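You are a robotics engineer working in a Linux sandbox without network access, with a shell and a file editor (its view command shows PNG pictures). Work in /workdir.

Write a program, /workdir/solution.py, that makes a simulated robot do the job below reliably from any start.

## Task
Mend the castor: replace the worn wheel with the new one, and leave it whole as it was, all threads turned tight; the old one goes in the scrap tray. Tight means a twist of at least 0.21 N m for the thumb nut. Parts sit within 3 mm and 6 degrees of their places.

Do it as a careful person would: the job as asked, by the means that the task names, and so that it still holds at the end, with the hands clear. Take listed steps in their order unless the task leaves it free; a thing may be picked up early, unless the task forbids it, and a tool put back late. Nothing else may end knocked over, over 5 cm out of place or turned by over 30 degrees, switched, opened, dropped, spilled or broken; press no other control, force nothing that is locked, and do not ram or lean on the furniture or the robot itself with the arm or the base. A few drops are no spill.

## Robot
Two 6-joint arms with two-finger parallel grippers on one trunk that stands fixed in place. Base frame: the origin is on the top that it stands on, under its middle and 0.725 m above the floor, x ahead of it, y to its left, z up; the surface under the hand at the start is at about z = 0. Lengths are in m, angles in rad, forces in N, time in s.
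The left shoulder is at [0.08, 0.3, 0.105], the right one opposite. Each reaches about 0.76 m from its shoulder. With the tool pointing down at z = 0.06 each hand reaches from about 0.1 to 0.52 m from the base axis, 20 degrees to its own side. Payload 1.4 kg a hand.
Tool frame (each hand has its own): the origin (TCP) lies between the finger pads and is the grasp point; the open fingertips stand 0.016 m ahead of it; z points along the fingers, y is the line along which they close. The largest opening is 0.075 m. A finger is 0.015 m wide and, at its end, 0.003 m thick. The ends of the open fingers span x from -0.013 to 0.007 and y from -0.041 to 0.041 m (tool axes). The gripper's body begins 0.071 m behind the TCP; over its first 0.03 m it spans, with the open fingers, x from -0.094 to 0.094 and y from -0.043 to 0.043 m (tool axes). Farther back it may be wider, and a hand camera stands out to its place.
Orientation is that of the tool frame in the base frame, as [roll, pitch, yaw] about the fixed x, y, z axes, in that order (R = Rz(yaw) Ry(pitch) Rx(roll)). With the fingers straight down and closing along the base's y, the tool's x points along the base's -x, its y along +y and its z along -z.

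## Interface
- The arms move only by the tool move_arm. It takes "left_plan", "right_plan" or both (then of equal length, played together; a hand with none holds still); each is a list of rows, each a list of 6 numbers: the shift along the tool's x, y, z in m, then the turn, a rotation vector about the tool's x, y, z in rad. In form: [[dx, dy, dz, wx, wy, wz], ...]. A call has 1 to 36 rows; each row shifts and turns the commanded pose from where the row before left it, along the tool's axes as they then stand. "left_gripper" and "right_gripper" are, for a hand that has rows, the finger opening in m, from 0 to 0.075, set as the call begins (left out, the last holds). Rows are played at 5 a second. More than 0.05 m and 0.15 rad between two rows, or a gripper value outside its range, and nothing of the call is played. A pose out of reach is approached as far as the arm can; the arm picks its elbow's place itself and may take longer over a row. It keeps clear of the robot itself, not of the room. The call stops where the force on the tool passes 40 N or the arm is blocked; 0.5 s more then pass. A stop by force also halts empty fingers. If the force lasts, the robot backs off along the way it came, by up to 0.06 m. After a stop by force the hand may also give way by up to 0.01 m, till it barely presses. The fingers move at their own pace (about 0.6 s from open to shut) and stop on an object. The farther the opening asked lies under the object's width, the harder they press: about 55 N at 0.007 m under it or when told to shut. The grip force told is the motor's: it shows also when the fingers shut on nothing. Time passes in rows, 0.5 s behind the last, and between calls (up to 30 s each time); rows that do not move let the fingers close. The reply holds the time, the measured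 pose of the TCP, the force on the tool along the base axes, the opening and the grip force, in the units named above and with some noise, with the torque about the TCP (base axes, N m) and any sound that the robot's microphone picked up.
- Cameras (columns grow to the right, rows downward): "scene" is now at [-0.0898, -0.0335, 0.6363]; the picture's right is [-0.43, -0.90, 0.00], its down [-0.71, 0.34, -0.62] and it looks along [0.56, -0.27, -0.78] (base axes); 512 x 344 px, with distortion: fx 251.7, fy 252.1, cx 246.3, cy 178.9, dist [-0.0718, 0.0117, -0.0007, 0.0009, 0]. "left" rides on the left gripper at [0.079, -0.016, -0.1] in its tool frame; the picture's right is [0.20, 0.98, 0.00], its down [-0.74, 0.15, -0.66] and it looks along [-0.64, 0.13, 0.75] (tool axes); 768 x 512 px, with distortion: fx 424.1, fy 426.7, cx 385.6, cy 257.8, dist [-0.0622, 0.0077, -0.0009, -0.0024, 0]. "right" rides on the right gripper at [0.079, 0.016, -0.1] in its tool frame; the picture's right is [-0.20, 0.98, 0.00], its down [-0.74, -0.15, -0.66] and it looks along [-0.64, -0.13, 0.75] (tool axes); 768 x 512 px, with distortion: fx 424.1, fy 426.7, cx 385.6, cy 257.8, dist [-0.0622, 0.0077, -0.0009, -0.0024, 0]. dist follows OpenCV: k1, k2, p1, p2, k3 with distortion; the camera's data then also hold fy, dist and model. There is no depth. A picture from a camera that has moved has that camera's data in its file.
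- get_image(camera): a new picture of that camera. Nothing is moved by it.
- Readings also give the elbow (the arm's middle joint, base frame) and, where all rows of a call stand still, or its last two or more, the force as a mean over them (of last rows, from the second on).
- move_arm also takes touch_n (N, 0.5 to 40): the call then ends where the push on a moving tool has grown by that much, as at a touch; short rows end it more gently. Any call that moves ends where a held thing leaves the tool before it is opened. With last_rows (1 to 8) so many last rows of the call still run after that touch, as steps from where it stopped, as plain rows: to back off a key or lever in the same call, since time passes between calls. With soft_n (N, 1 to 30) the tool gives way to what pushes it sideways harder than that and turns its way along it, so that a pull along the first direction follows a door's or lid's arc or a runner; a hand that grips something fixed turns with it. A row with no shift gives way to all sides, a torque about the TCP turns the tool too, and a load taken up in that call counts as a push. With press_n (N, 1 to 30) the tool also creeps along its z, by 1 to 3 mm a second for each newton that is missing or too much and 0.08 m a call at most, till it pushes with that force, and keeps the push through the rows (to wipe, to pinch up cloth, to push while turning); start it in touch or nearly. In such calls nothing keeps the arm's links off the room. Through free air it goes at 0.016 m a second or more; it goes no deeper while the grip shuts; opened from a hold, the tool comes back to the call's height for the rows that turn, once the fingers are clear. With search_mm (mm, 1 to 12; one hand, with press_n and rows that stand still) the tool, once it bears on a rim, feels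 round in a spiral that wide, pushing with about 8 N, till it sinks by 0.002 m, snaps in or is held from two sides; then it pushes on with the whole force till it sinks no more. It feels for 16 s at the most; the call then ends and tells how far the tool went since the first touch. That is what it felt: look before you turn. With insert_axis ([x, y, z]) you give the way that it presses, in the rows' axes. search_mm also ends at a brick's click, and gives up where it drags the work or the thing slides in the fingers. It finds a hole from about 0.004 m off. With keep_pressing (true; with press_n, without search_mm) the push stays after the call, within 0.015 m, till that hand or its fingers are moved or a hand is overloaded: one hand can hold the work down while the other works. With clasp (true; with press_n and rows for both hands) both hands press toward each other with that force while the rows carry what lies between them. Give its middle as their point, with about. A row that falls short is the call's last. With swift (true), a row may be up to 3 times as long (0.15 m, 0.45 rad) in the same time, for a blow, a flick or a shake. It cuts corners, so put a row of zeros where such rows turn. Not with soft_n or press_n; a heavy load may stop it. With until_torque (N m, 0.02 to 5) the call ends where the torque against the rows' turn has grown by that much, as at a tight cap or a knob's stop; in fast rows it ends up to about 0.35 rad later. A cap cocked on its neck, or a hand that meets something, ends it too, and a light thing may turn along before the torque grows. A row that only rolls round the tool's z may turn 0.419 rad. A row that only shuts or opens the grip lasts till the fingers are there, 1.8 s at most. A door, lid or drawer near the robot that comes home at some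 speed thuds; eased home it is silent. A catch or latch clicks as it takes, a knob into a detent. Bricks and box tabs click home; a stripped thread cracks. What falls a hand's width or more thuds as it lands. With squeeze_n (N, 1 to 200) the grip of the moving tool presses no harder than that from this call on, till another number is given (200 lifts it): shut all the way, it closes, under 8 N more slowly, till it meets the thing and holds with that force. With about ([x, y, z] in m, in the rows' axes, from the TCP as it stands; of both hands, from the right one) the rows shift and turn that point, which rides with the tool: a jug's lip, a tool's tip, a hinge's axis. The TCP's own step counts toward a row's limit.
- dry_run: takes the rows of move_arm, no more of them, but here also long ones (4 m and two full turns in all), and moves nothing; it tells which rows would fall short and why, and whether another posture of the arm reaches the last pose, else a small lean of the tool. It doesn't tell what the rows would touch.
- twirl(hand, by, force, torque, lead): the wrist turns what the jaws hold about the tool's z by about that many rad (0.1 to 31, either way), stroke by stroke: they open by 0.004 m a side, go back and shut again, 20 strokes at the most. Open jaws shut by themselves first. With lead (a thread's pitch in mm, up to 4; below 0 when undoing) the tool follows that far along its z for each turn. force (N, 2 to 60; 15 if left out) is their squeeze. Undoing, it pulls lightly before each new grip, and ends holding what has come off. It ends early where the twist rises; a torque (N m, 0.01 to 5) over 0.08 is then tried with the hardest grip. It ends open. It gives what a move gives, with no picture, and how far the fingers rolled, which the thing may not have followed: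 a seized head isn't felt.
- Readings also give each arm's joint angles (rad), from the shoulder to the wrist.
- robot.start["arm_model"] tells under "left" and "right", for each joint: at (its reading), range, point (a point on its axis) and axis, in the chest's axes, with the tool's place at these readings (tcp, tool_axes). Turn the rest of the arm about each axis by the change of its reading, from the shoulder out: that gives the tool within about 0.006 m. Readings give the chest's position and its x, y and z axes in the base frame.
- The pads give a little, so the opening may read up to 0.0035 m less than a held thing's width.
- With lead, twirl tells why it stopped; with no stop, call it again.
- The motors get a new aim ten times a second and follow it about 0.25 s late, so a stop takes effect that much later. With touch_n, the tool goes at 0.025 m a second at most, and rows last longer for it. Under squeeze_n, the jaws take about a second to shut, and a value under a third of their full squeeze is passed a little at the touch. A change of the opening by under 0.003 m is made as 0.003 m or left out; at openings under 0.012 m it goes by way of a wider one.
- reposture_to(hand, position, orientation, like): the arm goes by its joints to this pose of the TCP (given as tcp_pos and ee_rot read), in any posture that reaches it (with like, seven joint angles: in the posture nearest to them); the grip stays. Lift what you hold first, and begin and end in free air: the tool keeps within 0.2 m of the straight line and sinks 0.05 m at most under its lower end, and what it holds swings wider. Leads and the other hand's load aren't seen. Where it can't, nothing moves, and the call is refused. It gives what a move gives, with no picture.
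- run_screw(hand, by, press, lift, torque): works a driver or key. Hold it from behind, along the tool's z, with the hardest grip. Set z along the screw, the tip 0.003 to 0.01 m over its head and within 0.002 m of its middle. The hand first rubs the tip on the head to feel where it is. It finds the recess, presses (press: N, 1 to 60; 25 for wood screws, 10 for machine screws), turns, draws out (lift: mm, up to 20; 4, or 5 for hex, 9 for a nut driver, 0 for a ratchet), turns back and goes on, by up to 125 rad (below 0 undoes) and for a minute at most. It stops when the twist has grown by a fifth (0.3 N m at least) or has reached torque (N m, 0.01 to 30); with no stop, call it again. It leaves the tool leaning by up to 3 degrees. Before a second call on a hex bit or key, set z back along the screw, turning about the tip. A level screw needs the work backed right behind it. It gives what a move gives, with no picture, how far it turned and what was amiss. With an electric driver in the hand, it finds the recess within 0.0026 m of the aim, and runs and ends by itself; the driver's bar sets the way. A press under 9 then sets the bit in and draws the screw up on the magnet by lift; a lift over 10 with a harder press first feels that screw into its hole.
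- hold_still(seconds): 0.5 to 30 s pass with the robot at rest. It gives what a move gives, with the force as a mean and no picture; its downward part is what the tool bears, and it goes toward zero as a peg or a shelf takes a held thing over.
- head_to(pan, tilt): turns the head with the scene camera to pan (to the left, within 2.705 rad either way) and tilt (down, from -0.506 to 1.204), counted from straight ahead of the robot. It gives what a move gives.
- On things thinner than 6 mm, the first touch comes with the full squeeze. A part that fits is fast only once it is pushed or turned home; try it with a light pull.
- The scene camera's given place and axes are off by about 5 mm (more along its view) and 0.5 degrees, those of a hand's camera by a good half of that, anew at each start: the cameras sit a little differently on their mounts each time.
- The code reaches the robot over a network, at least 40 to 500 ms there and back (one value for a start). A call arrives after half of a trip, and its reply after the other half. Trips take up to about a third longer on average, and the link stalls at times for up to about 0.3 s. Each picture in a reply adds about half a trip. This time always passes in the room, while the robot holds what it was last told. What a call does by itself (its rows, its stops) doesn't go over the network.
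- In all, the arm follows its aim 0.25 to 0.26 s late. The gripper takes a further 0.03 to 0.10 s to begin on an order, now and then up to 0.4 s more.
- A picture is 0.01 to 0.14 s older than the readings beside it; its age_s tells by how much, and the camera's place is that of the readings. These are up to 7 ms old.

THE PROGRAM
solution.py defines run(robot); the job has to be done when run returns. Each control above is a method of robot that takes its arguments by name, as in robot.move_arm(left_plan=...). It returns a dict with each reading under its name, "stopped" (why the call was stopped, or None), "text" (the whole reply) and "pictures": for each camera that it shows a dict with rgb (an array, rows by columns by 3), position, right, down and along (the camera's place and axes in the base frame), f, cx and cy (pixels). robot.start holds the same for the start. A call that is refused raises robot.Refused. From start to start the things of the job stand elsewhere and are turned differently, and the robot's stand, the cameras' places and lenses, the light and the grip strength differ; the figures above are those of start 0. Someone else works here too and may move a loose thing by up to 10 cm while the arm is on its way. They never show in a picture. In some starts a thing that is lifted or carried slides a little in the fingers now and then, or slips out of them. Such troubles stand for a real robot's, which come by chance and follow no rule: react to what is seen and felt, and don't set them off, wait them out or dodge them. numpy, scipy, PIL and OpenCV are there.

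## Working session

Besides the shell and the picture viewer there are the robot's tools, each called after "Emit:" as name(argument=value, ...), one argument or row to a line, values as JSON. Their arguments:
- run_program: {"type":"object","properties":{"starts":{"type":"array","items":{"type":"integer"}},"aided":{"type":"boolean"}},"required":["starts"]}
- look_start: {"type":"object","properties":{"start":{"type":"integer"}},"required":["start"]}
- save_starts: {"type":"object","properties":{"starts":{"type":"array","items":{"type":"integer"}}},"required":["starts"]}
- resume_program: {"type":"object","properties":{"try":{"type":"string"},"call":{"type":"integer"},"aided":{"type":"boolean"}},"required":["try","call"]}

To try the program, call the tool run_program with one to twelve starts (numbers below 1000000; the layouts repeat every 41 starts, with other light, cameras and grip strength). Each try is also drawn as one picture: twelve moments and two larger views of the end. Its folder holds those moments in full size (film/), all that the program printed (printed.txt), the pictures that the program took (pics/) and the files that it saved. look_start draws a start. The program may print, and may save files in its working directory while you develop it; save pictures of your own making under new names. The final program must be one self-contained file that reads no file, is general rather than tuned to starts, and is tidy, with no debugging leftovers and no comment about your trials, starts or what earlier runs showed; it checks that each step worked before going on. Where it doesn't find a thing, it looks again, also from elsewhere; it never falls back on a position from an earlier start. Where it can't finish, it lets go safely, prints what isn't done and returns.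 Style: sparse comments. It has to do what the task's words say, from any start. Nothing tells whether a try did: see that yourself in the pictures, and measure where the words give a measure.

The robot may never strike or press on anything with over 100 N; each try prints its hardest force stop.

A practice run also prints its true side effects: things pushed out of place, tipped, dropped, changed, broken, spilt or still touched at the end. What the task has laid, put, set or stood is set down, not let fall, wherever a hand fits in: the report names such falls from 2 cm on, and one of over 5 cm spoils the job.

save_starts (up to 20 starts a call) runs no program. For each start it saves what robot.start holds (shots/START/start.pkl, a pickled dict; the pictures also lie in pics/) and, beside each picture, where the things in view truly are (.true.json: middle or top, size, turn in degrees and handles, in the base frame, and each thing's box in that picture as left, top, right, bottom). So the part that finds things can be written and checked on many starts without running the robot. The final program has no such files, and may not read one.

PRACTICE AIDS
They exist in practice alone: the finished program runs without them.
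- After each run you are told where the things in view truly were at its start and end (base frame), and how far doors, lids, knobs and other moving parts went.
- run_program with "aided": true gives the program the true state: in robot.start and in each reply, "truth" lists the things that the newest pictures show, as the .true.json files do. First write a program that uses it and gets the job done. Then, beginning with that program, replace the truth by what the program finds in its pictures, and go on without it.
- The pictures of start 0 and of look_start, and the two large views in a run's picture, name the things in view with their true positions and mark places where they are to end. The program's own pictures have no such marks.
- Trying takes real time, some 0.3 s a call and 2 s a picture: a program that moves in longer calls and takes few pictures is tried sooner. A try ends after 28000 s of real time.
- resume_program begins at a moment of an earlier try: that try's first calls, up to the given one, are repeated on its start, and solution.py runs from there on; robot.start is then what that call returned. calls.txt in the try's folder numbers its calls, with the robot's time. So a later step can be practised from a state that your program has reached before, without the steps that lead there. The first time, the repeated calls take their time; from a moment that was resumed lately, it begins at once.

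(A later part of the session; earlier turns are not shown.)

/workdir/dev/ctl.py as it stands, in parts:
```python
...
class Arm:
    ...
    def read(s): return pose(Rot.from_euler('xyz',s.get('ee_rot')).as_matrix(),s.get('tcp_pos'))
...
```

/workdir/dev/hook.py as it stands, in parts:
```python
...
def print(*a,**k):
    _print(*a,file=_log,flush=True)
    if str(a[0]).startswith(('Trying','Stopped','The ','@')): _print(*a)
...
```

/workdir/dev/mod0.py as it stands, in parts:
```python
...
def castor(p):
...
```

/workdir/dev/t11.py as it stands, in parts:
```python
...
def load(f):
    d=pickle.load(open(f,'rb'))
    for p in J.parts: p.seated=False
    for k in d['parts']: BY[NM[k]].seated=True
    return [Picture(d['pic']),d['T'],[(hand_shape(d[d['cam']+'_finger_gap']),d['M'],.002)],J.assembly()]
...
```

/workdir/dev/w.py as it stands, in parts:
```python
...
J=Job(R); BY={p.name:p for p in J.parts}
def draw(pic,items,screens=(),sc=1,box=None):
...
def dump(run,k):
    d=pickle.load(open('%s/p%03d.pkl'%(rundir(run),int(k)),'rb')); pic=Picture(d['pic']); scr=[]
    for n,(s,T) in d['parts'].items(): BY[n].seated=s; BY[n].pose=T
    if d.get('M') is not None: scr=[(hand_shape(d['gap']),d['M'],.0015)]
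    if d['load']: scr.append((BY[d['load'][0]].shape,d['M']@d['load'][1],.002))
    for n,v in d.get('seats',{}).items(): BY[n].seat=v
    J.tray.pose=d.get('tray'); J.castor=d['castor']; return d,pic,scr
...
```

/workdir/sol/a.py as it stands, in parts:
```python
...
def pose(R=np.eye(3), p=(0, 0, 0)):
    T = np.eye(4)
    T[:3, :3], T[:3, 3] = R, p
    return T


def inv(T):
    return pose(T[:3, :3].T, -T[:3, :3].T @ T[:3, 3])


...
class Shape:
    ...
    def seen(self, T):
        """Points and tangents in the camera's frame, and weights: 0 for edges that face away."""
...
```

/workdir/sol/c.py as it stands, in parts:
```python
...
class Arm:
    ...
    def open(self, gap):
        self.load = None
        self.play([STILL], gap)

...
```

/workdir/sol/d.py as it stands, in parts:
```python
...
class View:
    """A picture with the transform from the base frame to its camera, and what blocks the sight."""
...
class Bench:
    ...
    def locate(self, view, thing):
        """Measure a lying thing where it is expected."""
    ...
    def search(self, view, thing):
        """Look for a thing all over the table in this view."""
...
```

```bash
cd /workdir && sed -n 1,420p sol/e.py
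```

```text
# ---------------------------------------------------------------- the job

HIGH = 0.148
SWING = 105
CLIMB = 0.00125 * 2 * SWING / 360
THREAD = 0.0072
TIGHT = 0.45
YAWS = 0, 30, -30, 60, -60, 72, -72, 90, -90


class Job(Bench):
    def __init__(self, robot):
        super().__init__(robot)
        self.nuts = self.rear_nut, self.axle_nut
        self.busy = None
        self.blocked, self.failed = [], []
        self.steps = [(self.remove, p) for p in (self.cap, self.axle_nut, self.rear_nut, self.plate, self.spacer)]
        self.steps += [(self.scrap, self.worn)]
        self.steps += [(self.fit, p) for p in (self.new, self.spacer, self.plate, *self.nuts, self.cap)]
        self.steps += [(self.check, self.worn)]

    # ---- moving about

    def raised(self, arm, T):
        """This pose, high enough for the hand and its load to pass over the castor."""
        hang = 0.016
        if arm.load:
            hang = arm.load.tips + 0.016 + 0.15 * arm.load.radius
        return arm.leaning(moved(T, Z * max(0, HIGH + hang - T[2, 3])))

    def travel(self, arm, goal, gap=None):
        if self.busy not in (None, arm):
            self.rest(self.busy)
        self.busy, arm.descent, here = arm, [], arm.at()
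        if apart(here[:3, 3], goal[:3, 3]) > 0.025 or abs(wrap(heading_of(goal) - heading_of(here))) > 0.5:
            top = self.raised(arm, here)
            if top[2, 3] > here[2, 3] + 0.004:
                low = moved(here, Z * min(0.03, top[2, 3] - here[2, 3]))
                arm.must(arm.go(arm.leaning(low), top, step=0.025))
            arm.must(arm.go(self.raised(arm, goal), gap=gap))
        arm.must(arm.go(goal, step=0.02, gap=gap))

    def rest(self, arm):
        shoulder = arm.pivots[0]
        self.busy = arm
        self.travel(arm, arm.overlook(shoulder * [1, 1.15, 0] + 0.16 * X, 0.17))
        self.busy = None

    def clear(self, arm, T, part, margin):
        """Whether the hand at this pose keeps off the robot, the leaflet, the board's edge and all things."""
        hand = hand_points(part.gap)
        points, as_read = apply(T, hand), apply(arm.forward(arm.solve(T))[0], hand)
        return (apart(points, 0).min() > 0.07
                and all(apart(as_read, a.pivots[0]).min() > 0.076 + 2 * np.clip(margin, -0.003, 0.007)
                        for a in self.arms)
                and (apply(inv(self.castor), points) @ [1, 0, -0.36]).max() < 0.145
                and (self.on_board(points[points[:, 2] < 0.007]) < -margin).all()
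                and not any(shape.holds(place, points, margin) for shape, place in self.obstacles(part)))

    # ---- finding

    def survey(self):
        for arm in self.arms:
            pic = Picture(self.robot.start['pictures'][arm.name])
            for _ in range(3):
                if self.measure_mount(arm, pic):
                    break
                self.rest(arm)
                pic = self.picture(arm.name)
            else:
                raise Trouble(f'the {arm.name} camera does not show the fingers')
        for arm in self.arms:
            self.rest(arm)
        for pan, down in ((0, 1.0), (-0.4, 1.0), (0.4, 1.0), (0, 0.7)):
            self.now = self.robot.head_to(pan=pan, tilt=down)
            view = self.measure_castor(self.picture('scene'))
            if view:
                break
        else:
            raise Trouble('the castor was not found')
        self.search(view, self.new)
        self.search(view, self.tray)
        for arm, thing in ((self.left, self.new), (self.right, self.tray)):
            hidden = arm.at()[:3, 3]
            self.calibrate(arm)
            self.find(thing, hidden)

    def calibrate(self, arm):
        target = apply(self.castor, (0, -0.03, 0.08))
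        target -= 0.03 * unit((target - arm.pivots[0]) * [1, 1, 0])
        good = 0
        for yaw, distance in ((0, 0.14), (-50, 0.12), (50, 0.12), (0, 0.11), (-25, 0.15), (25, 0.15)):
            self.travel(arm, arm.overlook(target, distance if good else max(distance, 0.14), yaw * DEG))
            self.look(arm)
            good += arm.fit.score > 0.5
            if good == 3:
                return
        raise Trouble(f'the {arm.name} camera does not show the castor')

    def inspect(self, point):
        """A view of this place on the table, from the nearer hand."""
        arm = next((a for a in self.arms if a.load), None)
        arm = arm or min(self.arms, key=lambda a: apart(a.pivots[0], point))
        out = (point - arm.pivots[0]) * [1, 1, 0]
        target = arm.pivots[0] * [1, 1, 0] + unit(out) * np.clip(np.linalg.norm(out) - 0.03, 0.16, 0.45)
        self.travel(arm, self.raised(arm, arm.overlook(target, 0.18)))
        return self.look(arm)

    def find(self, thing, hint=None):
        """Look for a thing where it was last seen, then all over the bench."""
        if thing.pose is not None or hint is None:
            hint = (self.castor if thing.pose is None else thing.pose)[:3, 3]
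        places = [apply(self.castor, (x, y, 0)) for x in (-0.13, 0.04) for y in np.linspace(-0.42, 0.42, 7)]
        places = [p for p in places if apart(p, 0) > 0.15]
        for place in [hint] * (thing.pose is not None) + sorted(places, key=lambda p: apart(p, hint)):
            view = self.inspect(place)
            if thing.pose is not None and self.locate(view, thing) and thing.fit.score > 0.55:
                return
            if self.search(view, thing) and self.locate(self.inspect(thing.pose[:3, 3]), thing):
                return
        thing.pose = None
        raise Trouble(f'the {thing.name} was not found')

    # ---- planning

    def seat(self, part, z=None):
        """The part's pose on its stud."""
        return self.castor @ pose(p=[*part.seat[:2], part.seat[2] + part.proud if z is None else z])

    def serves(self, arm, part, P, offset, rise, margin, spare=0.03):
        """Whether the hand fits around the part at P and can lift it from there."""
        G = P @ inv(offset)
        if any(apart(G[:3, 3], F[:3, 3]) < 0.012 and np.abs(G - F).max() < 0.12 for F in self.failed):
            return False
        return arm.reaches(G, moved(G, Z * rise), margin=spare) and self.clear(arm, G, part, margin)

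    def facing(self, arm, part, P, offset, rise, margin, spare=0.03, yaws=YAWS):
        """P, turned about its own axis as far as the part's symmetry lets it, to suit the hand. Else None."""
        ahead = arm.azimuth(P[:3, 3]) - bearing(P[:3, 1])
        turns = ahead + np.array(yaws) * DEG
        if part is self.plate:
            turns = sorted((0, np.pi), key=lambda turn: abs(wrap(turn - ahead)))
        poses = (P @ pose(rot(Z * turn)) for turn in turns)
        return next((Q for Q in poses if self.serves(arm, part, Q, offset, rise, margin, spare)), None)

    def on_stud(self, arm, part, offset, spare):
        rise = part.free + 0.004 - part.seat[2] - part.proud
        return self.facing(arm, part, self.seat(part), offset, rise, -0.004, spare, [0])

    def in_tray(self, arm, offset):
        return self.facing(arm, self.worn, pose(p=self.tray.pose[:3, 3] + Z * 0.004), offset, 0.04, 0)

    def room(self, part, P, margin):
        """Whether the part can lie level and free at P."""
        points = apply(P, part.shape.edges[::4, :3])
        inside = self.on_board(points)
        return ((inside.min() > 0.012 or inside.max() < -0.02)
                and apart(points, self.tray.pose[:3, 3]).min() > self.tray.radius
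                and all(apart(P[:3, 3], place) > 0.08 for place in self.blocked)
                and not any(shape.holds(place, points, margin) for shape, place in self.obstacles(part)))

    def parking(self, arm, part, offset):
        """A free place near the castor for a part that is held so. Else None."""
        spots = [self.ground(apply(self.castor, (x, y, 0))) for x in np.arange(-0.2, 0.1, 0.018)
                 for y in np.arange(-0.42, 0.43, 0.02)]
        spots = [p for p in spots if apart(p, 0) > 0.13 and apart(p, arm.pivots[0]) < 0.52
                 and min(apart(p, a.pivots[0]) for a in self.arms) > 0.19]
        home = self.seat(part)[:3, 3]
        for spot in sorted(spots, key=lambda p: apart(p, home) + 0.3 * apart(p, arm.pivots[0])):
            for yaw in np.array([0, 30, -30, 60, -60]) * DEG:
                Q = standing(spot, arm.azimuth(spot) + yaw)
                if self.room(part, Q, 0.025) and self.serves(arm, part, Q, offset, 0.04, 0.014):
                    return Q

    def plan(self, part):
        """The arm, grip and pose to take a part by: with the least lean that serves both ends of its way.

        Failing that, a lying part is taken in any way, to be put down and gripped anew."""
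        start, crowded = self.seat(part) if part.seated else part.pose, []
        demands = [(True, 0.007, 0.14), (True, 0.007, 0.04), (True, 0.002, 0.04), (False, 0.007, 0),
                   (False, 0.002, 0), (True, -0.002, 0.04), (False, -0.002, 0)]
        for direct, margin, spare in demands:
            for lean in np.arange(0, 40, 3) * DEG:
                for arm in sorted(self.arms, key=lambda a: apart(a.pivots[0], start[:3, 3])):
                    offset = part.hold(lean)
                    on_stud = self.on_stud(arm, part, offset, spare)
                    end = self.in_tray(arm, offset) if part is self.worn else on_stud
                    if arm in crowded or direct and end is None:
                        continue
                    Q = on_stud if part.seated else self.facing(arm, part, start, offset, 0.035, margin)
                    if Q is None:
                        continue
                    to_park = not direct or part.seated and part is not self.worn
                    if to_park and self.parking(arm, part, offset) is None:
                        crowded.append(arm)
                    else:
                        return arm, offset, Q
        raise Trouble(f'no hand can get at the {part.name}')

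    # ---- handling

    def alike(self, part, P, Q):
        """P, turned about its own axis as near to Q as the part's symmetry lets it."""
        turn = bearing((inv(P) @ Q)[:3, 0])
        return P @ pose(rot(Z * (np.round(turn / np.pi) * np.pi if part is self.plate else turn)))

    def pick(self, part):
        """Take hold of a part, on its stud or on the table."""
        self.failed = []
        for _ in range(6):
            arm, offset, Q = self.plan(part)
            hover = part.height - part.tips + 0.012
            self.travel(arm, arm.leaning(moved(Q @ inv(offset), Z * hover)), part.gap)
            for rise in (0.006, 0) if part.seated else (0.006, 0, None):
                view = self.look(arm)
                if not part.seated:
                    if not self.locate(view, part):
                        self.trace(part, view)
                        break
                    if apart(Q[:3, 3], part.pose[:3, 3]) > 0.012:
                        break
                    Q = self.alike(part, part.pose, Q)
                if rise is not None and not arm.settle(moved(Q @ inv(offset), Z * rise), 0.001 + rise / 4):
                    self.failed.append(Q @ inv(offset))
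                    break
            else:
                if not part.seated:
                    arm.grip(part, 6)
                if arm.grip(part, part.squeeze, -0.0002):
                    arm.load, part.pose, self.failed = part, None, []
                    part.offset = part.gripped = inv(arm.at()) @ Q
                    return arm
                arm.open(part.gap)
            if self.busy is arm:
                self.lift(arm, hover)
        raise Trouble(f'the {part.name} could not be gripped')

    def lift(self, arm, height):
        start = arm.at()
        rises = np.linspace(0, height, int(abs(height) / 0.012) + 2)[1:]
        arm.go(*(arm.leaning(moved(start, Z * rise)) for rise in rises), step=0.005)

    def pull_off(self, arm):
        """Lift the held part off its stud. Tells whether it came off."""
        part = arm.load
        for _ in range(2):
            self.lift(arm, part.free + 0.012 - arm.holding()[2, 3])
            if arm.holding()[2, 3] > part.free + 0.003:
                part.proud = 0
                return True
        return False

    def take(self, part):
        """Pick a part up, and off its stud if it is on it."""
        arm = self.pick(part)
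        seated, part.seated = part.seated, False
        self.look(arm)
        if not seated:
            self.lift(arm, 0.02)
        elif not self.pull_off(arm):
            raise Trouble(f'the {part.name} does not come off')
        return arm

    def lower(self, arm, P, low, step, steer=True):
        """Lower the held part along the upright through P. False if it bears before it is at low."""
        top = arm.holding()[2, 3]
        for z in np.linspace(top, low, max(1, round((top - low) / step)) + 1)[1:]:
            goal = arm.leaning(moved(P, Z * (z - P[2, 3])) @ inv(arm.load.offset))
            lag = (arm.aim - arm.reading())[:3, 3] + 0.3 * (arm.at() - goal)[:3, 3]
            stop = arm.go(moved(goal, steer * np.clip(lag, -0.005, 0.005) * [1, 1, 0]), step=0.004)
            arm.descent.append(((arm.at() - goal)[2, 3], arm.sense('wrist_force')[2]))
            behind, push = arm.descent[-1] - np.median(arm.descent, axis=0)
            if TRACE: print('     z %.1f' % (z * 1e3), rel(self, arm.holding()[:3, 3]), arm.sense('wrist_force'), mm((arm.aim - arm.reading())[:3, 3]))
            if stop or behind > 0.006 or behind > 0.002 and push > 7:
                return False
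        return True

    def let_go(self, arm):
        part = arm.load
        arm.go(moved(arm.at(), -0.0005 * Z))
        arm.open(part.gap)
        self.lift(arm, part.height - part.tips + 0.012)

    def set_down(self, arm, Q, hover=0.018):
        part = arm.load
        if Q is None:
            raise Trouble(f'there is no room to put the {part.name} down')
        self.blocked.append(Q[:3, 3])
        self.travel(arm, arm.leaning(moved(Q, Z * hover) @ inv(part.offset)))
        self.look(arm)
        self.lower(arm, Q, Q[2, 3] - 0.016, 0.0025)
        if arm.holding()[2, 3] > Q[2, 3] + 0.009:
            raise Trouble(f'the {part.name} came down on something')
        self.blocked.pop()
        part.pose = moved(Q, (arm.holding() - Q)[:3, 3] * [1, 1, 0])
        self.let_go(arm)
        view = self.look(arm)
        if not self.locate(view, part):
            self.trace(part, view)

    def park(self, arm):
        self.set_down(arm, self.parking(arm, arm.load, arm.load.offset))

    def thread_on(self, arm, low):
        """Bring the held part over its stud and lower it till it bears at this height.

        Where it bears too early, it is lifted and tried at the likeliest spot that is left."""
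        part = arm.load
        P = self.on_stud(arm, part, part.offset, -0.01)
        if P is None:
            raise Trouble(f'the {part.name} sits badly in the fingers')
        self.travel(arm, arm.leaning(moved(P, Z * (part.free + 0.015 - P[2, 3])) @ inv(part.offset)))
        self.look(arm)
        self.lower(arm, P, part.free + 0.004, 0.002)
        stages = [(part.free - 0.004, 0.0018, True), (part.entry + 0.005, 0.004, True),
                  (max(part.entry - 0.008, low - 0.002), 0.0018, True),
                  (low + 0.005, 0.006, False), (low - 0.012, 0.002, False)]
        spots = np.array([(x, y, 0) for x, y in product(np.linspace(-0.006, 0.006, 49), repeat=2)])
        odds, drift = (1 + (apart(spots, 0) / 0.002) ** 2) ** -2, 0
        for attempt in range(14):
            if attempt % 5 == 0:
                self.look(arm)
            spot = spots[odds.argmax()]
            Q = moved(P, spot - drift)
            for z, step, steer in stages:
                if z < arm.holding()[2, 3] - 0.001 and not self.lower(arm, Q, z, step, steer):
                    break
            borne = arm.holding()[:3, 3] - P[:3, 3] * [1, 1, 0]
            if borne[2] < low + 0.003:
                return
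            catch = 0.0025 if borne[2] > part.entry + 0.015 else 0.001
            odds = odds * (1 - 0.95 * np.exp(-(apart(spots, borne) / catch) ** 4))
            drift = np.clip(drift + 0.4 * (borne - spot) * [1, 1, 0], -0.0015, 0.0015)
            self.lift(arm, 0.012)
            self.lower(arm, moved(P, spots[odds.argmax()] - drift), borne[2] + 0.006, 0.002)
        raise Trouble(f'the {part.name} does not go on')

    def push_home(self, arm):
        """Press the held cap down on the axle till it snaps on."""
        P, rest = self.on_stud(arm, self.cap, self.cap.offset, -1), np.median(arm.descent, axis=0)[1]
        for z in np.arange(arm.holding()[2, 3] - 0.003, 0.085, -0.0015):
            stop = arm.go(arm.leaning(moved(P, Z * (z - P[2, 3])) @ inv(self.cap.offset)))
            if TRACE: print('     push %.1f' % (z * 1e3), rel(self, arm.holding()[:3, 3]), arm.sense('wrist_force'))
            if stop or arm.sense('wrist_force')[2] > min(rest + (16 if arm.snapped else 30), 36):
                break

    def standing_proud(self, arm, part):
        """By how much a part stands over its seat. None if it is not seen on its stud."""
        view, fits = self.look(arm), []
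        screens = self.screens(view, part)
        for z in np.arange(part.seat[2], part.free, 0.004):
            fits.append(refine(view.pic, part.shape, view.T @ self.seat(part, z), screens, part.middle,
                               [0.0005, 0.0005, 0.004, 0.01, 0.01, 0.01], axes=view.T[:3, :3], widest=4))
        fit = part.fit = max(fits, key=lambda f: f.hits * f.score)
        if fit.score > 0.45:
            return (inv(view.T) @ fit.pose)[2, 3] - part.seat[2]

    def confirm(self, arm, part, proud, tolerance):
        seen = self.standing_proud(arm, part)
        if seen is None or not -0.004 < seen - proud < tolerance:
            raise Trouble(f'the {part.name} is not in its place')

    # ---- threads

    def nut_grip(self, arm, nut, z, yaw):
        point = self.seat(nut, z)[:3, 3]
        return arm.leaning(standing(point, arm.azimuth(point) + yaw * DEG) @ inv(nut.hold(0)))

    def swing(self, arm, nut, end, pace, climb=0.0, **options):
        """Turn the hand about the nut's stud to this yaw, by pace a row, in degrees."""
        start = wrap(heading_of(arm.at()) - arm.azimuth(arm.at()[:3, 3])) / DEG
        z, shares = self.seat(nut)[2, 3], np.linspace(0, 1, int(abs(end - start) / pace) + 2)[1:]
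        path = [self.nut_grip(arm, nut, z + climb * k, start + (end - start) * k) for k in shares]
        if pace > 8:
            return arm.go(*path, turn=0.44, swift=True, **options)
        return arm.go(*path, turn=0.149, **options)

    def straddle(self, nut):
        """Bring the nearer hand down around a nut."""
        P = self.seat(nut)
        arm = min(self.arms, key=lambda a: apart(a.pivots[0], P[:3, 3]))
        self.travel(arm, self.nut_grip(arm, nut, P[2, 3] + 0.025, 0), nut.gap)
        for rise in (0.006, 0):
            self.look(arm)
            if not arm.settle(self.nut_grip(arm, nut, P[2, 3] + rise, 0), 0.001 + rise / 4):
                raise Trouble(f'the hand does not get down around the {nut.name}')
        return arm

    def regrip(self, arm, nut, yaw, squeeze):
        arm.must(self.swing(arm, nut, yaw, 21))
        if not arm.grip(nut, squeeze):
            raise Trouble(f'the fingers missed the {nut.name}')

    def unscrew(self, nut):
        arm = self.straddle(nut)
        for stroke in range(20):
            self.regrip(arm, nut, -SWING, 45 if nut.proud < 2 * CLIMB else nut.squeeze)
            arm.must(self.swing(arm, nut, SWING, 15 if stroke else 8, CLIMB))
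            nut.proud, free = min(nut.proud + CLIMB, THREAD), False
            if nut.proud >= THREAD:
                before = arm.at()[2, 3]
                arm.go(self.nut_grip(arm, nut, self.seat(nut)[2, 3] + 0.005, SWING), step=0.002)
                free = arm.at()[2, 3] - before > 0.0025
                if TRACE: state(arm, 'test %d %.1f' % (stroke, (arm.at()[2, 3] - before) * 1e3))
                arm.go(self.nut_grip(arm, nut, self.seat(nut)[2, 3], SWING), step=0.002)
            arm.open(nut.width + 0.012)
            if free:
                self.swing(arm, nut, 0, 21)
                return
        raise Trouble(f'the {nut.name} does not come loose')

    def screw(self, nut):
        arm = self.straddle(nut)
        for stroke in range(20):
            self.regrip(arm, nut, SWING, nut.squeeze)
            press = 0.002 if stroke < 2 else 0
            nut.proud -= press
            snug = self.swing(arm, nut, -SWING, 8, -CLIMB, until_torque=0.2)
            nut.proud = max(0, nut.proud + press - CLIMB)
            arm.open(nut.width + 0.012)
```

```bash
cd /workdir && sed -n 421,900p sol/e.py; cat dev/hook.py
```

```text
            if snug and self.tighten(arm, nut):
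                nut.proud = 0
                self.swing(arm, nut, 0, 21)
                self.lift(arm, 0.025)
                return self.confirm(arm, nut, 0, 0.0015)
        raise Trouble(f'the {nut.name} does not get tight')

    def tighten(self, arm, nut):
        self.regrip(arm, nut, 45, 50)
        stop = self.swing(arm, nut, -45, 2.6, until_torque=TIGHT)
        if TRACE: state(arm, 'tight yaw %.1f' % yaw(arm))
        arm.open(nut.width + 0.012)
        return bool(stop) and 'torque' in stop

    # ---- the steps

    def remove(self, part):
        if part in self.nuts and part.seated:
            self.unscrew(part)
        if part.seated or part.pose[2, 3] > 0.02:
            self.park(self.take(part))

    def scrapped(self):
        P = self.worn.pose
        return P is not None and apart(P[:3, 3], self.tray.pose[:3, 3]) < 0.03 and tilt(P) < 7 * DEG

    def scrap(self, wheel):
        self.find(self.tray)
        if not self.scrapped():
            arm = self.take(wheel)
            self.set_down(arm, self.in_tray(arm, wheel.offset), 0.035)
        if not self.scrapped():
            raise Trouble('the worn wheel does not lie in the scrap tray')

    def check(self, wheel):
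        self.find(wheel)
        self.scrap(wheel)

    def mount(self, arm):
        part = arm.load
        proud = THREAD if part in self.nuts else 0
        arm.snapped = False
        self.thread_on(arm, part.seat[2] + (0.002 if part is self.cap else proud))
        if part is self.cap:
            self.push_home(arm)
        part.seated, part.proud = True, proud
        self.let_go(arm)
        self.confirm(arm, part, proud, 0.0005 if part is self.cap and not arm.snapped else 0.002)

    def fit(self, part):
        if not part.seated or part is self.cap or part.proud > 0.002 + THREAD * (part in self.nuts):
            arm = self.take(part)
            if self.on_stud(arm, part, part.offset, -0.01) is None:
                self.park(arm)
                arm = self.take(part)
            self.mount(arm)
        if part in self.nuts:
            self.screw(part)

    # ---- when something goes wrong

    def trace(self, part, view=None):
        """Find out where a lying part has got to."""
        if view is None or not self.search(view, part):
            self.find(part)

    def put_aside(self, arm):
        """Park the held part, or leave it on its stud if it sticks there."""
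        part, P = arm.load, arm.holding()
        if apart(P[:3, 3], self.seat(part)[:3, 3]) < 0.008 and P[2, 3] < part.free and not self.pull_off(arm):
            part.seated, part.proud = True, max(0, arm.holding()[2, 3] - part.seat[2])
            return self.let_go(arm)
        part.seated, part.proud = False, 0
        if part is self.worn and not self.new.seated and self.on_stud(arm, part, part.offset, 0) is not None:
            self.mount(arm)
        else:
            self.park(arm)

    def recover(self, part):
        """Get back to an empty hand and a known place of the part."""
        arm = self.busy or self.right
        if arm.load and not arm.lost():
            try:
                return self.put_aside(arm)
            except Slipped as trouble:
                print(f'{trouble}.')
        if arm.load:
            part.pose = standing(self.ground(arm.holding()[:3, 3]), 0)
        arm.open(max(part.gap, arm.sense('finger_gap')))
        self.lift(arm, 0.03)
        point = self.seat(part, 0.11)[:3, 3]
        self.travel(arm, self.raised(arm, arm.overlook(point, 0.07)))
        part.seated = False
        proud = self.standing_proud(arm, part)
        if proud is not None and not self.taken_by_other(part):
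            part.seated, part.proud, part.pose = True, max(0, proud), None
        else:
            part.proud = 0
            self.find(part)

    def taken_by_other(self, part):
        return any(p.seated and p is not part and (p.seat == part.seat).all() for p in self.parts)

    def persist(self, step, part):
        failed = False
        for _ in range(8):
            try:
                if failed:
                    self.recover(part)
                return step(part)
            except (Trouble, self.robot.Refused) as trouble:
                print(f'Trying again: {trouble}.')
                failed = True
        raise Trouble(f'the {part.name} failed too often')

    def mend(self):
        self.survey()
        while self.steps:
            self.persist(*self.steps[0])
            del self.steps[0]

    def withdraw(self):
        for arm in self.arms:
            try:
                if arm.load and not arm.lost():
                    self.put_aside(arm)
                elif self.busy is arm:
                    arm.open(0.075)
                self.rest(arm)
            except (Trouble, self.robot.Refused) as trouble:
                print(f'The {arm.name} arm stays where it is: {trouble}.')


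def run(robot):
    job = Job(robot)
    try:
        job.mend()
        print('The castor has its new wheel, and the worn one is in the scrap tray.')
    except (Trouble, robot.Refused) as trouble:
        left = ', '.join(f'{step.__name__} the {part.name}' for step, part in job.steps)
        print(f'Stopped: {trouble}. Not done: {left}.')
    job.withdraw()


# ======== DEV ========
import pickle,sys,time
np.set_printoptions(suppress=True,linewidth=200)
_print=print; _log=open('log.txt','w')
def print(*a,**k):
    _print(*a,file=_log,flush=True)
    if str(a[0]).startswith(('Trying','Stopped','The ','@')): _print(*a)
def mm(v): return np.round(np.asarray(v)*1e3,1)+0.
def dg(v): return np.round(np.degrees(v),1)+0.
class D: n=0; truth=None; last=None; dump=True; calls=0
def _axle(j):
    for t in D.truth or []:
        if 'fork' in t['name']: D.ax=np.array([t['centre'][0],t['centre'][1]+.063,0])
    return getattr(D,'ax',j.castor[:3,3])
D.axle=_axle
def extra(now): return [l for l in now['text'].split('\n') if not l.startswith(('stopped','left_','right_','clock','chest','head pan','truth')) and 'joints allow' not in l and 'stops so far' not in l]
def rel(j,p): return mm(np.asarray(p)-j.castor[:3,3])
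def _picture(self,camera):
    r=self.robot.get_image(camera=camera); D.truth=r.get('truth'); D.last=r['pictures'][camera]; return Picture(D.last)
Job.picture=_picture
_look=Job.look
def look(self,arm,without=None):
    T0=arm.at(); v=_look(self,arm,without); T=arm.at(); f=arm.fit
    s='L%d %s t%.0f sc %.2f/%d inn %s %s tcp %s'%(D.n,arm.name[0],self.now['clock'],f.score,f.hits,mm((T-T0)[:3,3]),dg(np.linalg.norm(log(T[:3,:3]@T0[:3,:3].T))),rel(self,T[:3,3]))
    if arm.load: p=arm.load; P=T@p.offset; s+=' | %s %.2f/%d off %s at %s tilt %s'%(p.name,p.fit.score,p.fit.hits,mm(p.offset[:3,3]),rel(self,P[:3,3]),dg(P[:2,2]))
    print(s)
    if D.dump: pickle.dump(dict(pic=D.last,cam=arm.name,truth=D.truth,M=arm.mount,T=v.T,castor=self.castor,gap=float(arm.sense('finger_gap')),load=arm.load and (arm.load.name,arm.load.offset),parts={p.name:(p.seated,p.pose) for p in self.parts},seats={p.name:p.seat+Z*p.proud for p in self.parts},tray=self.tray.pose),open('p%03d.pkl'%D.n,'wb'))
    D.n+=1; return v
Job.look=look
_play=Arm.play
def play(self,rows,gap=None,**o):
    r=_play(self,rows,gap,**o); e=extra(self.job.now)
    if r or e: print('   !',str(r)[:150],e)
    return r
Arm.play=play
def state(a,tag=''):
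    j=a.job; T=a.at()
    print(tag,'t%.1f'%j.now['clock'],'tcp',rel(j,T[:3,3]),'part',rel(j,(T@a.load.offset)[:3,3]) if a.load else '','F',a.sense('wrist_force'),'Tq',a.sense('ft_torque'),'gap',a.sense('finger_gap'),'lag',mm((a.aim-a.reading())[:3,3]))
def show(j,*keys):
    for t in D.truth or []:
        if 'centre' in t and any(k in t['name'] for k in keys): print('     truth',t['name'],mm(np.array(t['centre'])-D.axle(j)),t.get('yaw'),t.get('tilt'))
def save(j,name):
    idx=lambda v:('@part',j.parts.index(v)) if isinstance(v,Part) else ('@arm',v.name) if isinstance(v,Arm) else v
    plain=lambda o:{k:idx(v) for k,v in o.__dict__.items() if not isinstance(v,(Shape,Fit,Job,View)) and k not in('robot','now','parts','arms','tray','nuts','descent','steps')}
    pickle.dump(dict(job=plain(j),left=plain(j.left),right=plain(j.right),parts=[plain(p) for p in j.parts+[j.tray]],n=D.n),open(name+'.state','wb')); print('SAVED',name,j.now['clock'])
def fresh(robot):
    st=robot.start; robot.start=dict(st,arm_model=pickle.load(open('/workdir/shots/0/start.pkl','rb'))['arm_model']); j=Job(robot); return j
def restore(robot,f):
    j=fresh(robot); d=pickle.load(open(f,'rb')); D.n=d['n']
    back=lambda v:(j.parts[v[1]] if v[0]=='@part' else getattr(j,v[1])) if isinstance(v,tuple) and len(v)==2 and isinstance(v[0],str) and v[0][0]=='@' else v
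    keep=('width','height','free','tips','squeeze','seat','entry','middle','gap','radius')
    for o,dd in [(j,d['job']),(j.left,d['left']),(j.right,d['right'])]+list(zip(j.parts+[j.tray],d['parts'])): o.__dict__.update({k:back(v) for k,v in dd.items() if k not in keep})
    return j

def _wrap(name,fmt):
    f=getattr(Job,name)
    def g(self,*a,**k):
        r=f(self,*a,**k)
        try: print(fmt(self,r,*a))
        except Exception as e: print('fmt',name,e)
        return r
    setattr(Job,name,g)
def _th(j,r,v,t): return '   %s %s'%(t.name,'NOT FOUND' if not r else '%.2f/%d at %s tilt %s hd %s'%(t.fit.score if t.fit else -1,t.fit.hits if t.fit else -1,rel(j,t.pose[:3,3]),dg(t.pose[:2,2]),dg(bearing(t.pose[:3,1]))))
_wrap('locate',lambda j,r,v,t:'  loc'+_th(j,r,v,t)); _wrap('search',lambda j,r,v,t:'  search'+_th(j,r,v,t))
_wrap('plan',lambda j,r,p:'PLAN %s %s lean %s at %s yaw %s'%(p.name,r[0].name,dg(tilt(r[1])),rel(j,r[2][:3,3]),dg(wrap(bearing(r[2][:3,1])-r[0].azimuth(r[2][:3,3])))))
_wrap('parking',lambda j,r,a,*_:'PARK none' if r is None else 'PARK %s yaw %s'%(rel(j,r[:3,3]),dg(wrap(bearing(r[:3,1])-a.azimuth(r[:3,3])))))
_wrap('lower',lambda j,r,a,*_:'  lower %s -> %s F %s'%(r,rel(j,a.holding()[:3,3]),a.sense('wrist_force')))
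_wrap('lift',lambda j,r,a,*_:'  lift %s -> %s F %s'%(r,rel(j,(a.holding() if a.load else a.at())[:3,3]),a.sense('wrist_force')))
_wrap('pick',lambda j,r,p:'  picked gap %.1f off %s'%(r.sense('finger_gap')*1e3,mm(p.offset[:3,3])))
def yaw(a): T=a.at(); return dg(wrap(heading_of(T)-a.azimuth(T[:3,3])))
TRACE=False
_grip=Arm.grip
def grip(a,p,*s):
    r=_grip(a,p,*s)
    if not r: print('   GRIP gap',a.sense('finger_gap'))
    return r
Arm.grip=grip
_wrap('standing_proud',lambda j,r,a,p:'  proud %s %s %.2f/%d'%(p.name,None if r is None else mm(r),p.fit.score,p.fit.hits))
_persist=Job.persist
def persist(j,f,p):
    k=13-len(j.steps); print('STEP',k,f.__name__,p.name,'t%.0f'%j.now['clock'],'real %.0f'%(time.time()-D.t0),'cpu %.0f'%time.process_time()); save(j,'s%d'%k)
    _persist(j,f,p); show(j,p.name.split()[-1])
Job.persist=persist
D.t0=time.time()
_recover=Job.recover
def recover(j,p):
    print('RECOVER',p.name); save(j,'r%d'%D.n); show(j,p.name.split()[-1]); _recover(j,p); show(j,p.name.split()[-1])
Job.recover=recover
def steps(j,first=0,last=13):
    j.steps=j.steps[first:]
    for k in range(first,last): j.persist(*j.steps[0]); del j.steps[0]
    save(j,'end')
```

```bash
cd /workdir && ls runs/032_start103 runs/032_start103/pics | head -80; cat runs/032_start103/log.txt | head -70; cat dev/w.py; cat runs/032_start103/printed.txt | head -30
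```

```text
runs/032_start103:
calls.txt
film
film.png
log.txt
p000.pkl
p001.pkl
p002.pkl
p003.pkl
p004.pkl
p005.pkl
p006.pkl
p007.pkl
p008.pkl
p009.pkl
p010.pkl
p011.pkl
p012.pkl
p013.pkl
p014.pkl
p015.pkl
p016.pkl
p017.pkl
pics
printed.txt
solution.py

runs/032_start103/pics:
000_left.json
000_left.png
000_right.json
000_right.png
000_scene.json
000_scene.png
009_scene.json
009_scene.png
013_left.json
013_left.png
017_left.json
017_left.png
020_left.json
020_left.png
024_left.json
024_left.png
027_left.json
027_left.png
031_left.json
031_left.png
035_left.json
035_left.png
039_left.json
039_left.png
043_left.json
043_left.png
047_left.json
047_left.png
051_left.json
051_left.png
055_left.json
055_left.png
061_right.json
061_right.png
065_right.json
065_right.png
069_right.json
069_right.png
073_right.json
073_right.png
077_right.json
077_right.png
081_right.json
081_right.png
  search   new wheel 0.53/295 at [-96.1 301.3   0.5] tilt [-8.8 -0.2] hd 93.5
  search   scrap tray 0.93/139 at [   9.4 -334.6   12.9] tilt [-1.1  1.1] hd 90.6
L0 l t36 sc 0.70/659 inn [ 1.7 10.8 -0.9] 4.6 tcp [-39.9  20.8 216.2]
L1 l t40 sc 0.70/623 inn [ 1.3  0.3 -0.3] 0.3 tcp [-28.3  -0.5 199.1]
L2 l t45 sc 0.70/693 inn [-0.1 -1.6  0.4] 0.4 tcp [-31.   -2.4 199.3]
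L3 l t49 sc 0.87/63 inn [-1.4 -0.1 -0.2] 0.7 tcp [-106.4  294.8  177.4]
  loc   new wheel NOT FOUND
  search   new wheel NOT FOUND
L4 l t59 sc 0.82/59 inn [ 0.6 -0.4  0.4] 0.4 tcp [-106.1  294.8  178.2]
  loc   new wheel NOT FOUND
  search   new wheel NOT FOUND
L5 l t69 sc 0.93/42 inn [-0.4  2.1  0.6] 0.3 tcp [-145.1  395.4  180.8]
  loc   new wheel NOT FOUND
  search   new wheel NOT FOUND
L6 l t79 sc 0.97/68 inn [-0.3  0.1 -0.2] 0.1 tcp [  6.1 271.4 178.9]
  loc   new wheel NOT FOUND
  search   new wheel NOT FOUND
L7 l t90 sc 0.72/427 inn [-1.9 -0.2  0.5] 0.3 tcp [-106.9  122.9  179.6]
  loc   new wheel NOT FOUND
  search   new wheel NOT FOUND
L8 l t102 sc 0.98/49 inn [-1.6  2.1 -0.3] 0.4 tcp [  6.1 398.5 178.9]
  loc   new wheel NOT FOUND
  search   new wheel NOT FOUND
L9 l t111 sc 0.74/427 inn [ 0.3  1.6 -0.1] 0.3 tcp [  6.2 148.6 179. ]
  loc   new wheel NOT FOUND
  search   new wheel NOT FOUND
L10 l t121 sc 0.68/422 inn [-1.5 -2.  -1. ] 0.3 tcp [-145.3   24.   177.8]
  loc   new wheel NOT FOUND
  search   new wheel NOT FOUND
L11 l t131 sc 0.69/593 inn [ 0.7  1.3 -0.3] 0.2 tcp [  7.5  25.9 178.6]
  loc   new wheel NOT FOUND
  search   new wheel NOT FOUND
L12 r t143 sc 0.74/454 inn [ 2.  1. -3.] 3.9 tcp [-141.  -170.2  176.6]
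  loc   new wheel NOT FOUND
  search   new wheel NOT FOUND
L13 r t154 sc 0.72/574 inn [ 0.3 -0.6  1.4] 0.2 tcp [   6.1 -171.2  181.9]
  loc   new wheel NOT FOUND
  search   new wheel NOT FOUND
L14 r t163 sc 0.73/332 inn [-0.7  0.3 -0.3] 0.3 tcp [-129.3 -277.4  179.9]
  loc   new wheel NOT FOUND
  search   new wheel NOT FOUND
L15 r t174 sc 0.69/255 inn [ 2.  -0.3  0.1] 0.3 tcp [  12.5 -289.8  180.4]
  loc   new wheel NOT FOUND
  search   new wheel NOT FOUND
L16 r t185 sc 0.98/56 inn [-0.8  1.6 -0.9] 0.4 tcp [ -88.4 -430.6  177.3]
  loc   new wheel NOT FOUND
  search   new wheel NOT FOUND
L17 r t194 sc 0.99/51 inn [ 0.1 -0.3  0.1] 0.1 tcp [   8.7 -418.7  179.9]
  loc   new wheel NOT FOUND
  search   new wheel NOT FOUND
Stopped: the new wheel was not found. Not done: remove the cap, remove the axle nut, remove the rear nut, remove the side plate, remove the spacer, scrap the worn wheel, fit the new wheel, fit the spacer, fit the side plate, fit the rear nut, fit the axle nut, fit the cap, check the worn wheel.
# w.py run cols scale [box x0,y0,x1,y1|-] draw(0/1) idx...
import pickle,glob,sys
exec(''.join(open('/workdir/sol/%s.py'%k).read() for k in 'abcde'))
class R: start=pickle.load(open('/workdir/shots/0/start.pkl','rb')); Refused=KeyError
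J=Job(R); BY={p.name:p for p in J.parts}
def draw(pic,items,screens=(),sc=1,box=None):
    im=cv2.resize(pic.rgb[:,:,::-1],None,fx=sc,fy=sc,interpolation=cv2.INTER_CUBIC if sc>=1 else cv2.INTER_AREA)
    for k,(sh,T) in enumerate(items):
        i=visible(pic,sh,T,[o for o in screens if o[0] is not sh]); P=sh.seen(T)[0][i]
        for u in (pic.project(P)+.5)*sc-.5: cv2.circle(im,tuple(np.round(u*8).astype(int)),6,[(0,255,255),(255,0,255),(255,255,0),(0,255,0)][min(k,3)],-1,cv2.LINE_AA,3)
    if pic.size[0]>600: im=im[::-1,::-1]
    else: im=cv2.copyMakeBorder(im,0,int(512*sc)-im.shape[0]+1,0,int(768*sc)-im.shape[1]+1,0)[:round(512*sc),:round(768*sc)]
    if box: im=im[int(box[1]*sc):int(box[3]*sc),int(box[0]*sc):int(box[2]*sc)]
    return im.copy()
def rundir(r):
    r=str(r).split('_'); return sorted(glob.glob('/workdir/runs/%03d_start%s'%(int(r[0]),r[1] if len(r)>1 else '*')))[0]
def dump(run,k):
    d=pickle.load(open('%s/p%03d.pkl'%(rundir(run),int(k)),'rb')); pic=Picture(d['pic']); scr=[]
    for n,(s,T) in d['parts'].items(): BY[n].seated=s; BY[n].pose=T
    if d.get('M') is not None: scr=[(hand_shape(d['gap']),d['M'],.0015)]
    if d['load']: scr.append((BY[d['load'][0]].shape,d['M']@d['load'][1],.002))
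    for n,v in d.get('seats',{}).items(): BY[n].seat=v
    J.tray.pose=d.get('tray'); J.castor=d['castor']; return d,pic,scr
if __name__=='__main__':
    run,cols,sc=sys.argv[1],int(sys.argv[2]),float(sys.argv[3]); box=None if sys.argv[4]=='-' else list(map(int,sys.argv[4].split(','))); ims=[]
    for k in sys.argv[6:]:
        d,pic,scr=dump(*(k.split(':') if ':' in k else (run,k))); items=[]
        if int(sys.argv[5]):
            items=[(J.assembly(),d['T']@d['castor'])]+[s[:2] for s in scr[1:]]+[(p.shape,d['T']@p.pose) for p in J.parts+[J.tray] if not p.seated and p.pose is not None and not(d['load'] and d['load'][0]==p.name)]
        im=draw(pic,items,scr,sc,box); cv2.putText(im,k,(3,16),0,.6,(0,255,255),2); ims.append(im)
    while len(ims)%cols: ims.append(ims[0]*0)
    cv2.imwrite('/workdir/pics/m.png',np.vstack([np.hstack(ims[k:k+cols]) for k in range(0,len(ims),cols)]))
Stopped: the new wheel was not found. Not done: remove the cap, remove the axle nut, remove the rear nut, remove the side plate, remove the spacer, scrap the worn wheel, fit the new wheel, fit the spacer, fit the side plate, fit the rear nut, fit the axle nut, fit the cap, check the worn wheel.
```

```bash
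cd /workdir && python3 dev/w.py 32_103 2 0.9 - 0 3 5 6 7 && python3 - <<'E'
import pickle
d=pickle.load(open('/workdir/runs/032_start103/p003.pkl','rb'))
for t in d['truth']: print({k:v for k,v in t.items() if k in('name','centre','yaw','tilt','size')})
print(d['castor'])
E
```

```text
{'name': 'new wheel', 'centre': [0.196, 0.38, 0.029], 'size': [0.124, 0.121, 0.044], 'yaw': -113.0, 'tilt': 15}
{'name': 'side plate', 'centre': [0.3, 0.041, 0.099], 'size': [0.12, 0.034, 0.01], 'yaw': -90.0, 'tilt': 0}
{'name': 'thumb nut', 'centre': [0.3, -0.003, 0.111], 'size': [0.03, 0.03, 0.014], 'yaw': -90.0, 'tilt': 0}
{'name': 'thumb nut', 'centre': [0.3, 0.085, 0.111], 'size': [0.03, 0.03, 0.014], 'yaw': -90.0, 'tilt': 0}
{'name': 'yellow axle cap', 'centre': [0.3, 0.085, 0.126], 'size': [0.018, 0.018, 0.015], 'yaw': -90.0, 'tilt': 0}
{'name': 'worn wheel', 'centre': [0.3, 0.085, 0.059], 'size': [0.124, 0.121, 0.044], 'yaw': -90.0, 'tilt': 0}
{'name': 'scrap tray', 'size': [0.16, 0.16], 'yaw': -90.0}
{'name': 'scrap tray', 'centre': [0.31, -0.25, 0.023], 'size': [0.17, 0.17, 0.028], 'yaw': -90.0, 'tilt': 0}
{'name': 'ginger sweet carton back flap', 'centre': [0.365, -0.545, 0.215]}
{'name': 'repair board', 'centre': [0.32, 0.085, 0.005], 'size': [0.92, 0.23, 0.009], 'yaw': -90.0, 'tilt': 0}
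{'name': 'ginger sweet carton', 'centre': [0.365, -0.68, 0.125], 'size': [0.17, 0.25, 0.1], 'yaw': 0.0, 'tilt': 0}
{'name': 'castor fork in its holder', 'centre': [0.3, 0.022, 0.068], 'size': [0.205, 0.1, 0.119], 'yaw': -90.0, 'tilt': 0}
[[ 0.99999565 -0.00295104  0.          0.29910178]
 [ 0.00295104  0.99999565  0.          0.09280592]
 [ 0.          0.          1.          0.        ]
 [ 0.          0.          0.          1.        ]]
```

View /workdir/pics/m.png

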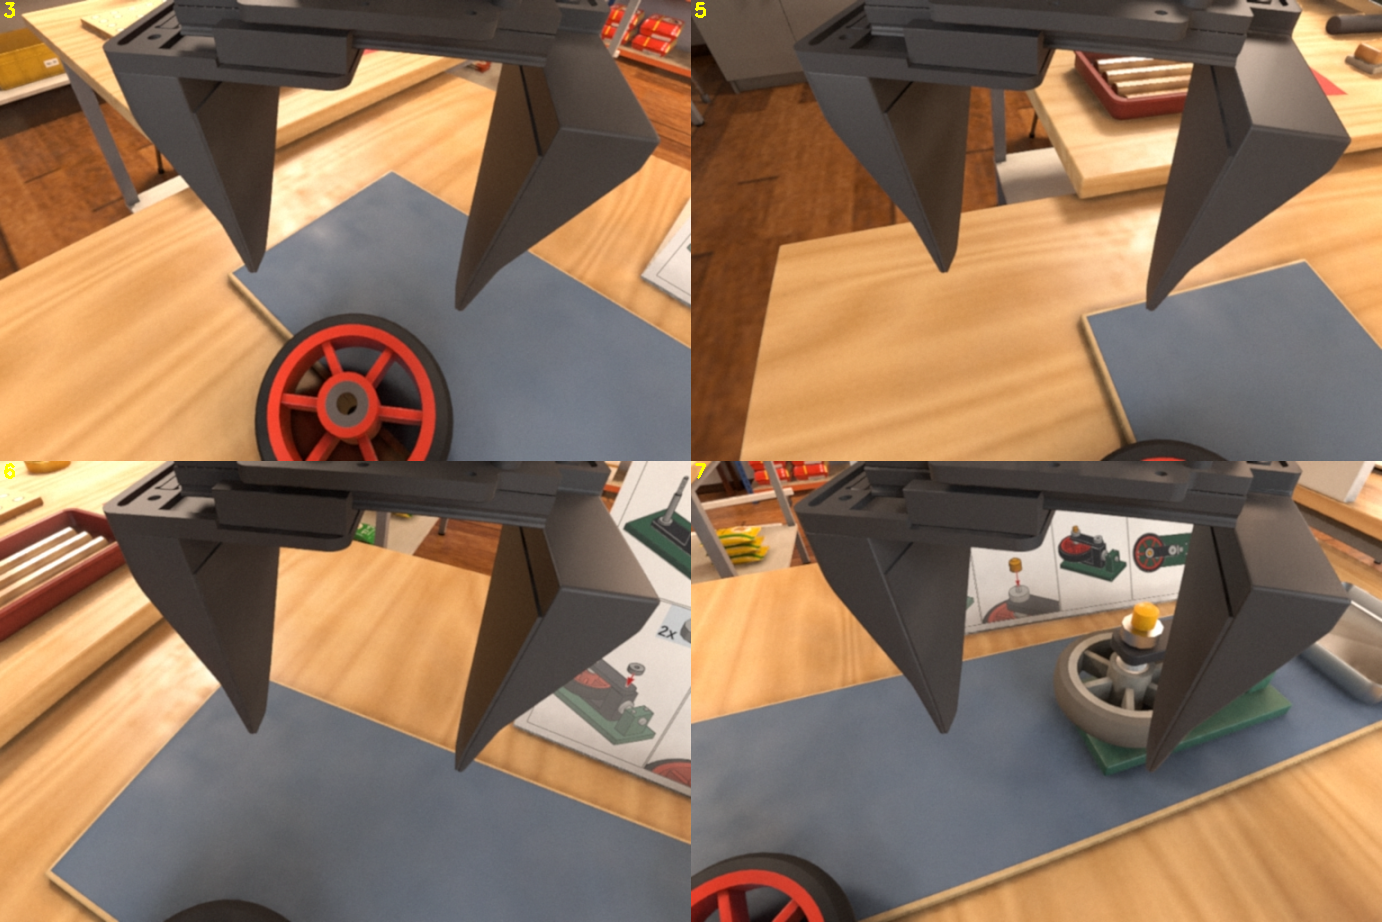

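```bash
cd /workdir && cat > dev/t21.py <<'E'
import sys
sys.argv=['x']
exec(open('/workdir/dev/w.py').read().split("if __name__")[0])
np.set_printoptions(suppress=True,linewidth=200,precision=3)
d,pic,scr=dump('32_103',3)
v=View(pic,d['T'],scr); w=J.new
print(w.pose)
_ref=refine
def refine(*a,**k):
    f=_ref(*a,**k); P=inv(v.T)@f.pose
    print('  ref %.2f/%d tot %d'%(f.score,f.hits,a[1].seen(f.pose)[2].sum()),(P[:3,3]-J.castor[:3,3])*1e3,np.degrees(P[:2,2])); return f
P0=w.pose.copy()
print(J.locate(v,w)); print(J.search(v,w))
im=draw(pic,[(w.shape,v.T@P0)],scr,1.5); cv2.imwrite('/workdir/pics/m.png',im)
E
python3 dev/t21.py
```

```text
[[ 0.986 -0.062 -0.153  0.203]
 [ 0.062  0.998 -0.004  0.394]
 [ 0.153 -0.005  0.988  0.   ]
 [ 0.     0.     0.     1.   ]]
  ref 0.20/99 tot 645 [-95.771 302.456   1.151] [-9.55  -1.966]
  ref 0.33/152 tot 626 [-97.565 295.331   1.958] [-9.267  7.011]
  ref 0.38/176 tot 644 [-97.881 293.876   2.029] [-14.095  -0.763]
  ref 0.38/173 tot 644 [-97.78  293.954   1.859] [-14.163  -0.8  ]
  ref 0.22/66 tot 644 [-125.503  271.55    -0.035] [-8.469  0.46 ]
  ref 0.23/68 tot 644 [-124.805  271.786   -0.811] [-9.111  0.416]
  ref 0.15/71 tot 634 [-119.837  326.635   -0.05 ] [-8.536  0.63 ]
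  ref 0.16/78 tot 637 [-120.508  326.668   -0.368] [-6.204  0.075]
  ref 0.14/71 tot 649 [-127.859  338.216    1.296] [-8.743 -2.994]
  ref 0.14/72 tot 649 [-128.645  337.932    1.021] [-7.096 -2.958]
False
  ref 0.31/137 tot 641 [-105.324  289.301    2.034] [-4.885  4.627]
  ref 0.40/188 tot 644 [-97.954 293.882   1.852] [-13.914  -0.693]
  ref 0.37/18 tot 543 [ 84.744 599.739  -0.308] [-6.186  4.047]
  ref 0.20/0 tot 540 [169.483 598.008  -0.051] [-0.413 -0.136]
  ref 0.24/1 tot 540 [143.304 601.748  -0.036] [-0.762 -0.111]
  ref 0.24/105 tot 624 [-109.777  295.011    1.795] [-3.101  5.589]
  ref 0.24/115 tot 606 [-96.325 296.593   9.615] [5.597 2.142]
  ref 0.20/88 tot 646 [-116.334  294.266    0.006] [ 2.021 -0.257]
  ref 0.32/148 tot 644 [-97.76  293.994   1.361] [-14.036  -0.705]
  ref 0.27/122 tot 629 [-99.44  292.524   1.652] [-8.972  6.876]
  ref 0.31/143 tot 644 [-97.84  294.034   1.308] [-13.91   -0.733]
  ref 0.35/147 tot 616 [-103.268  285.059    2.839] [-7.249 10.695]
  ref 0.39/21 tot 525 [ 75.835 562.845   1.223] [-4.799 21.94 ]
  ref 0.43/21 tot 531 [ 89.239 571.231   1.196] [-9.871 19.269]
  ref 0.29/2 tot 528 [127.194 571.584   0.735] [ 0.1  14.56]
  ref 0.23/29 tot 538 [108.808 546.688   1.224] [-10.902  13.712]
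False
```

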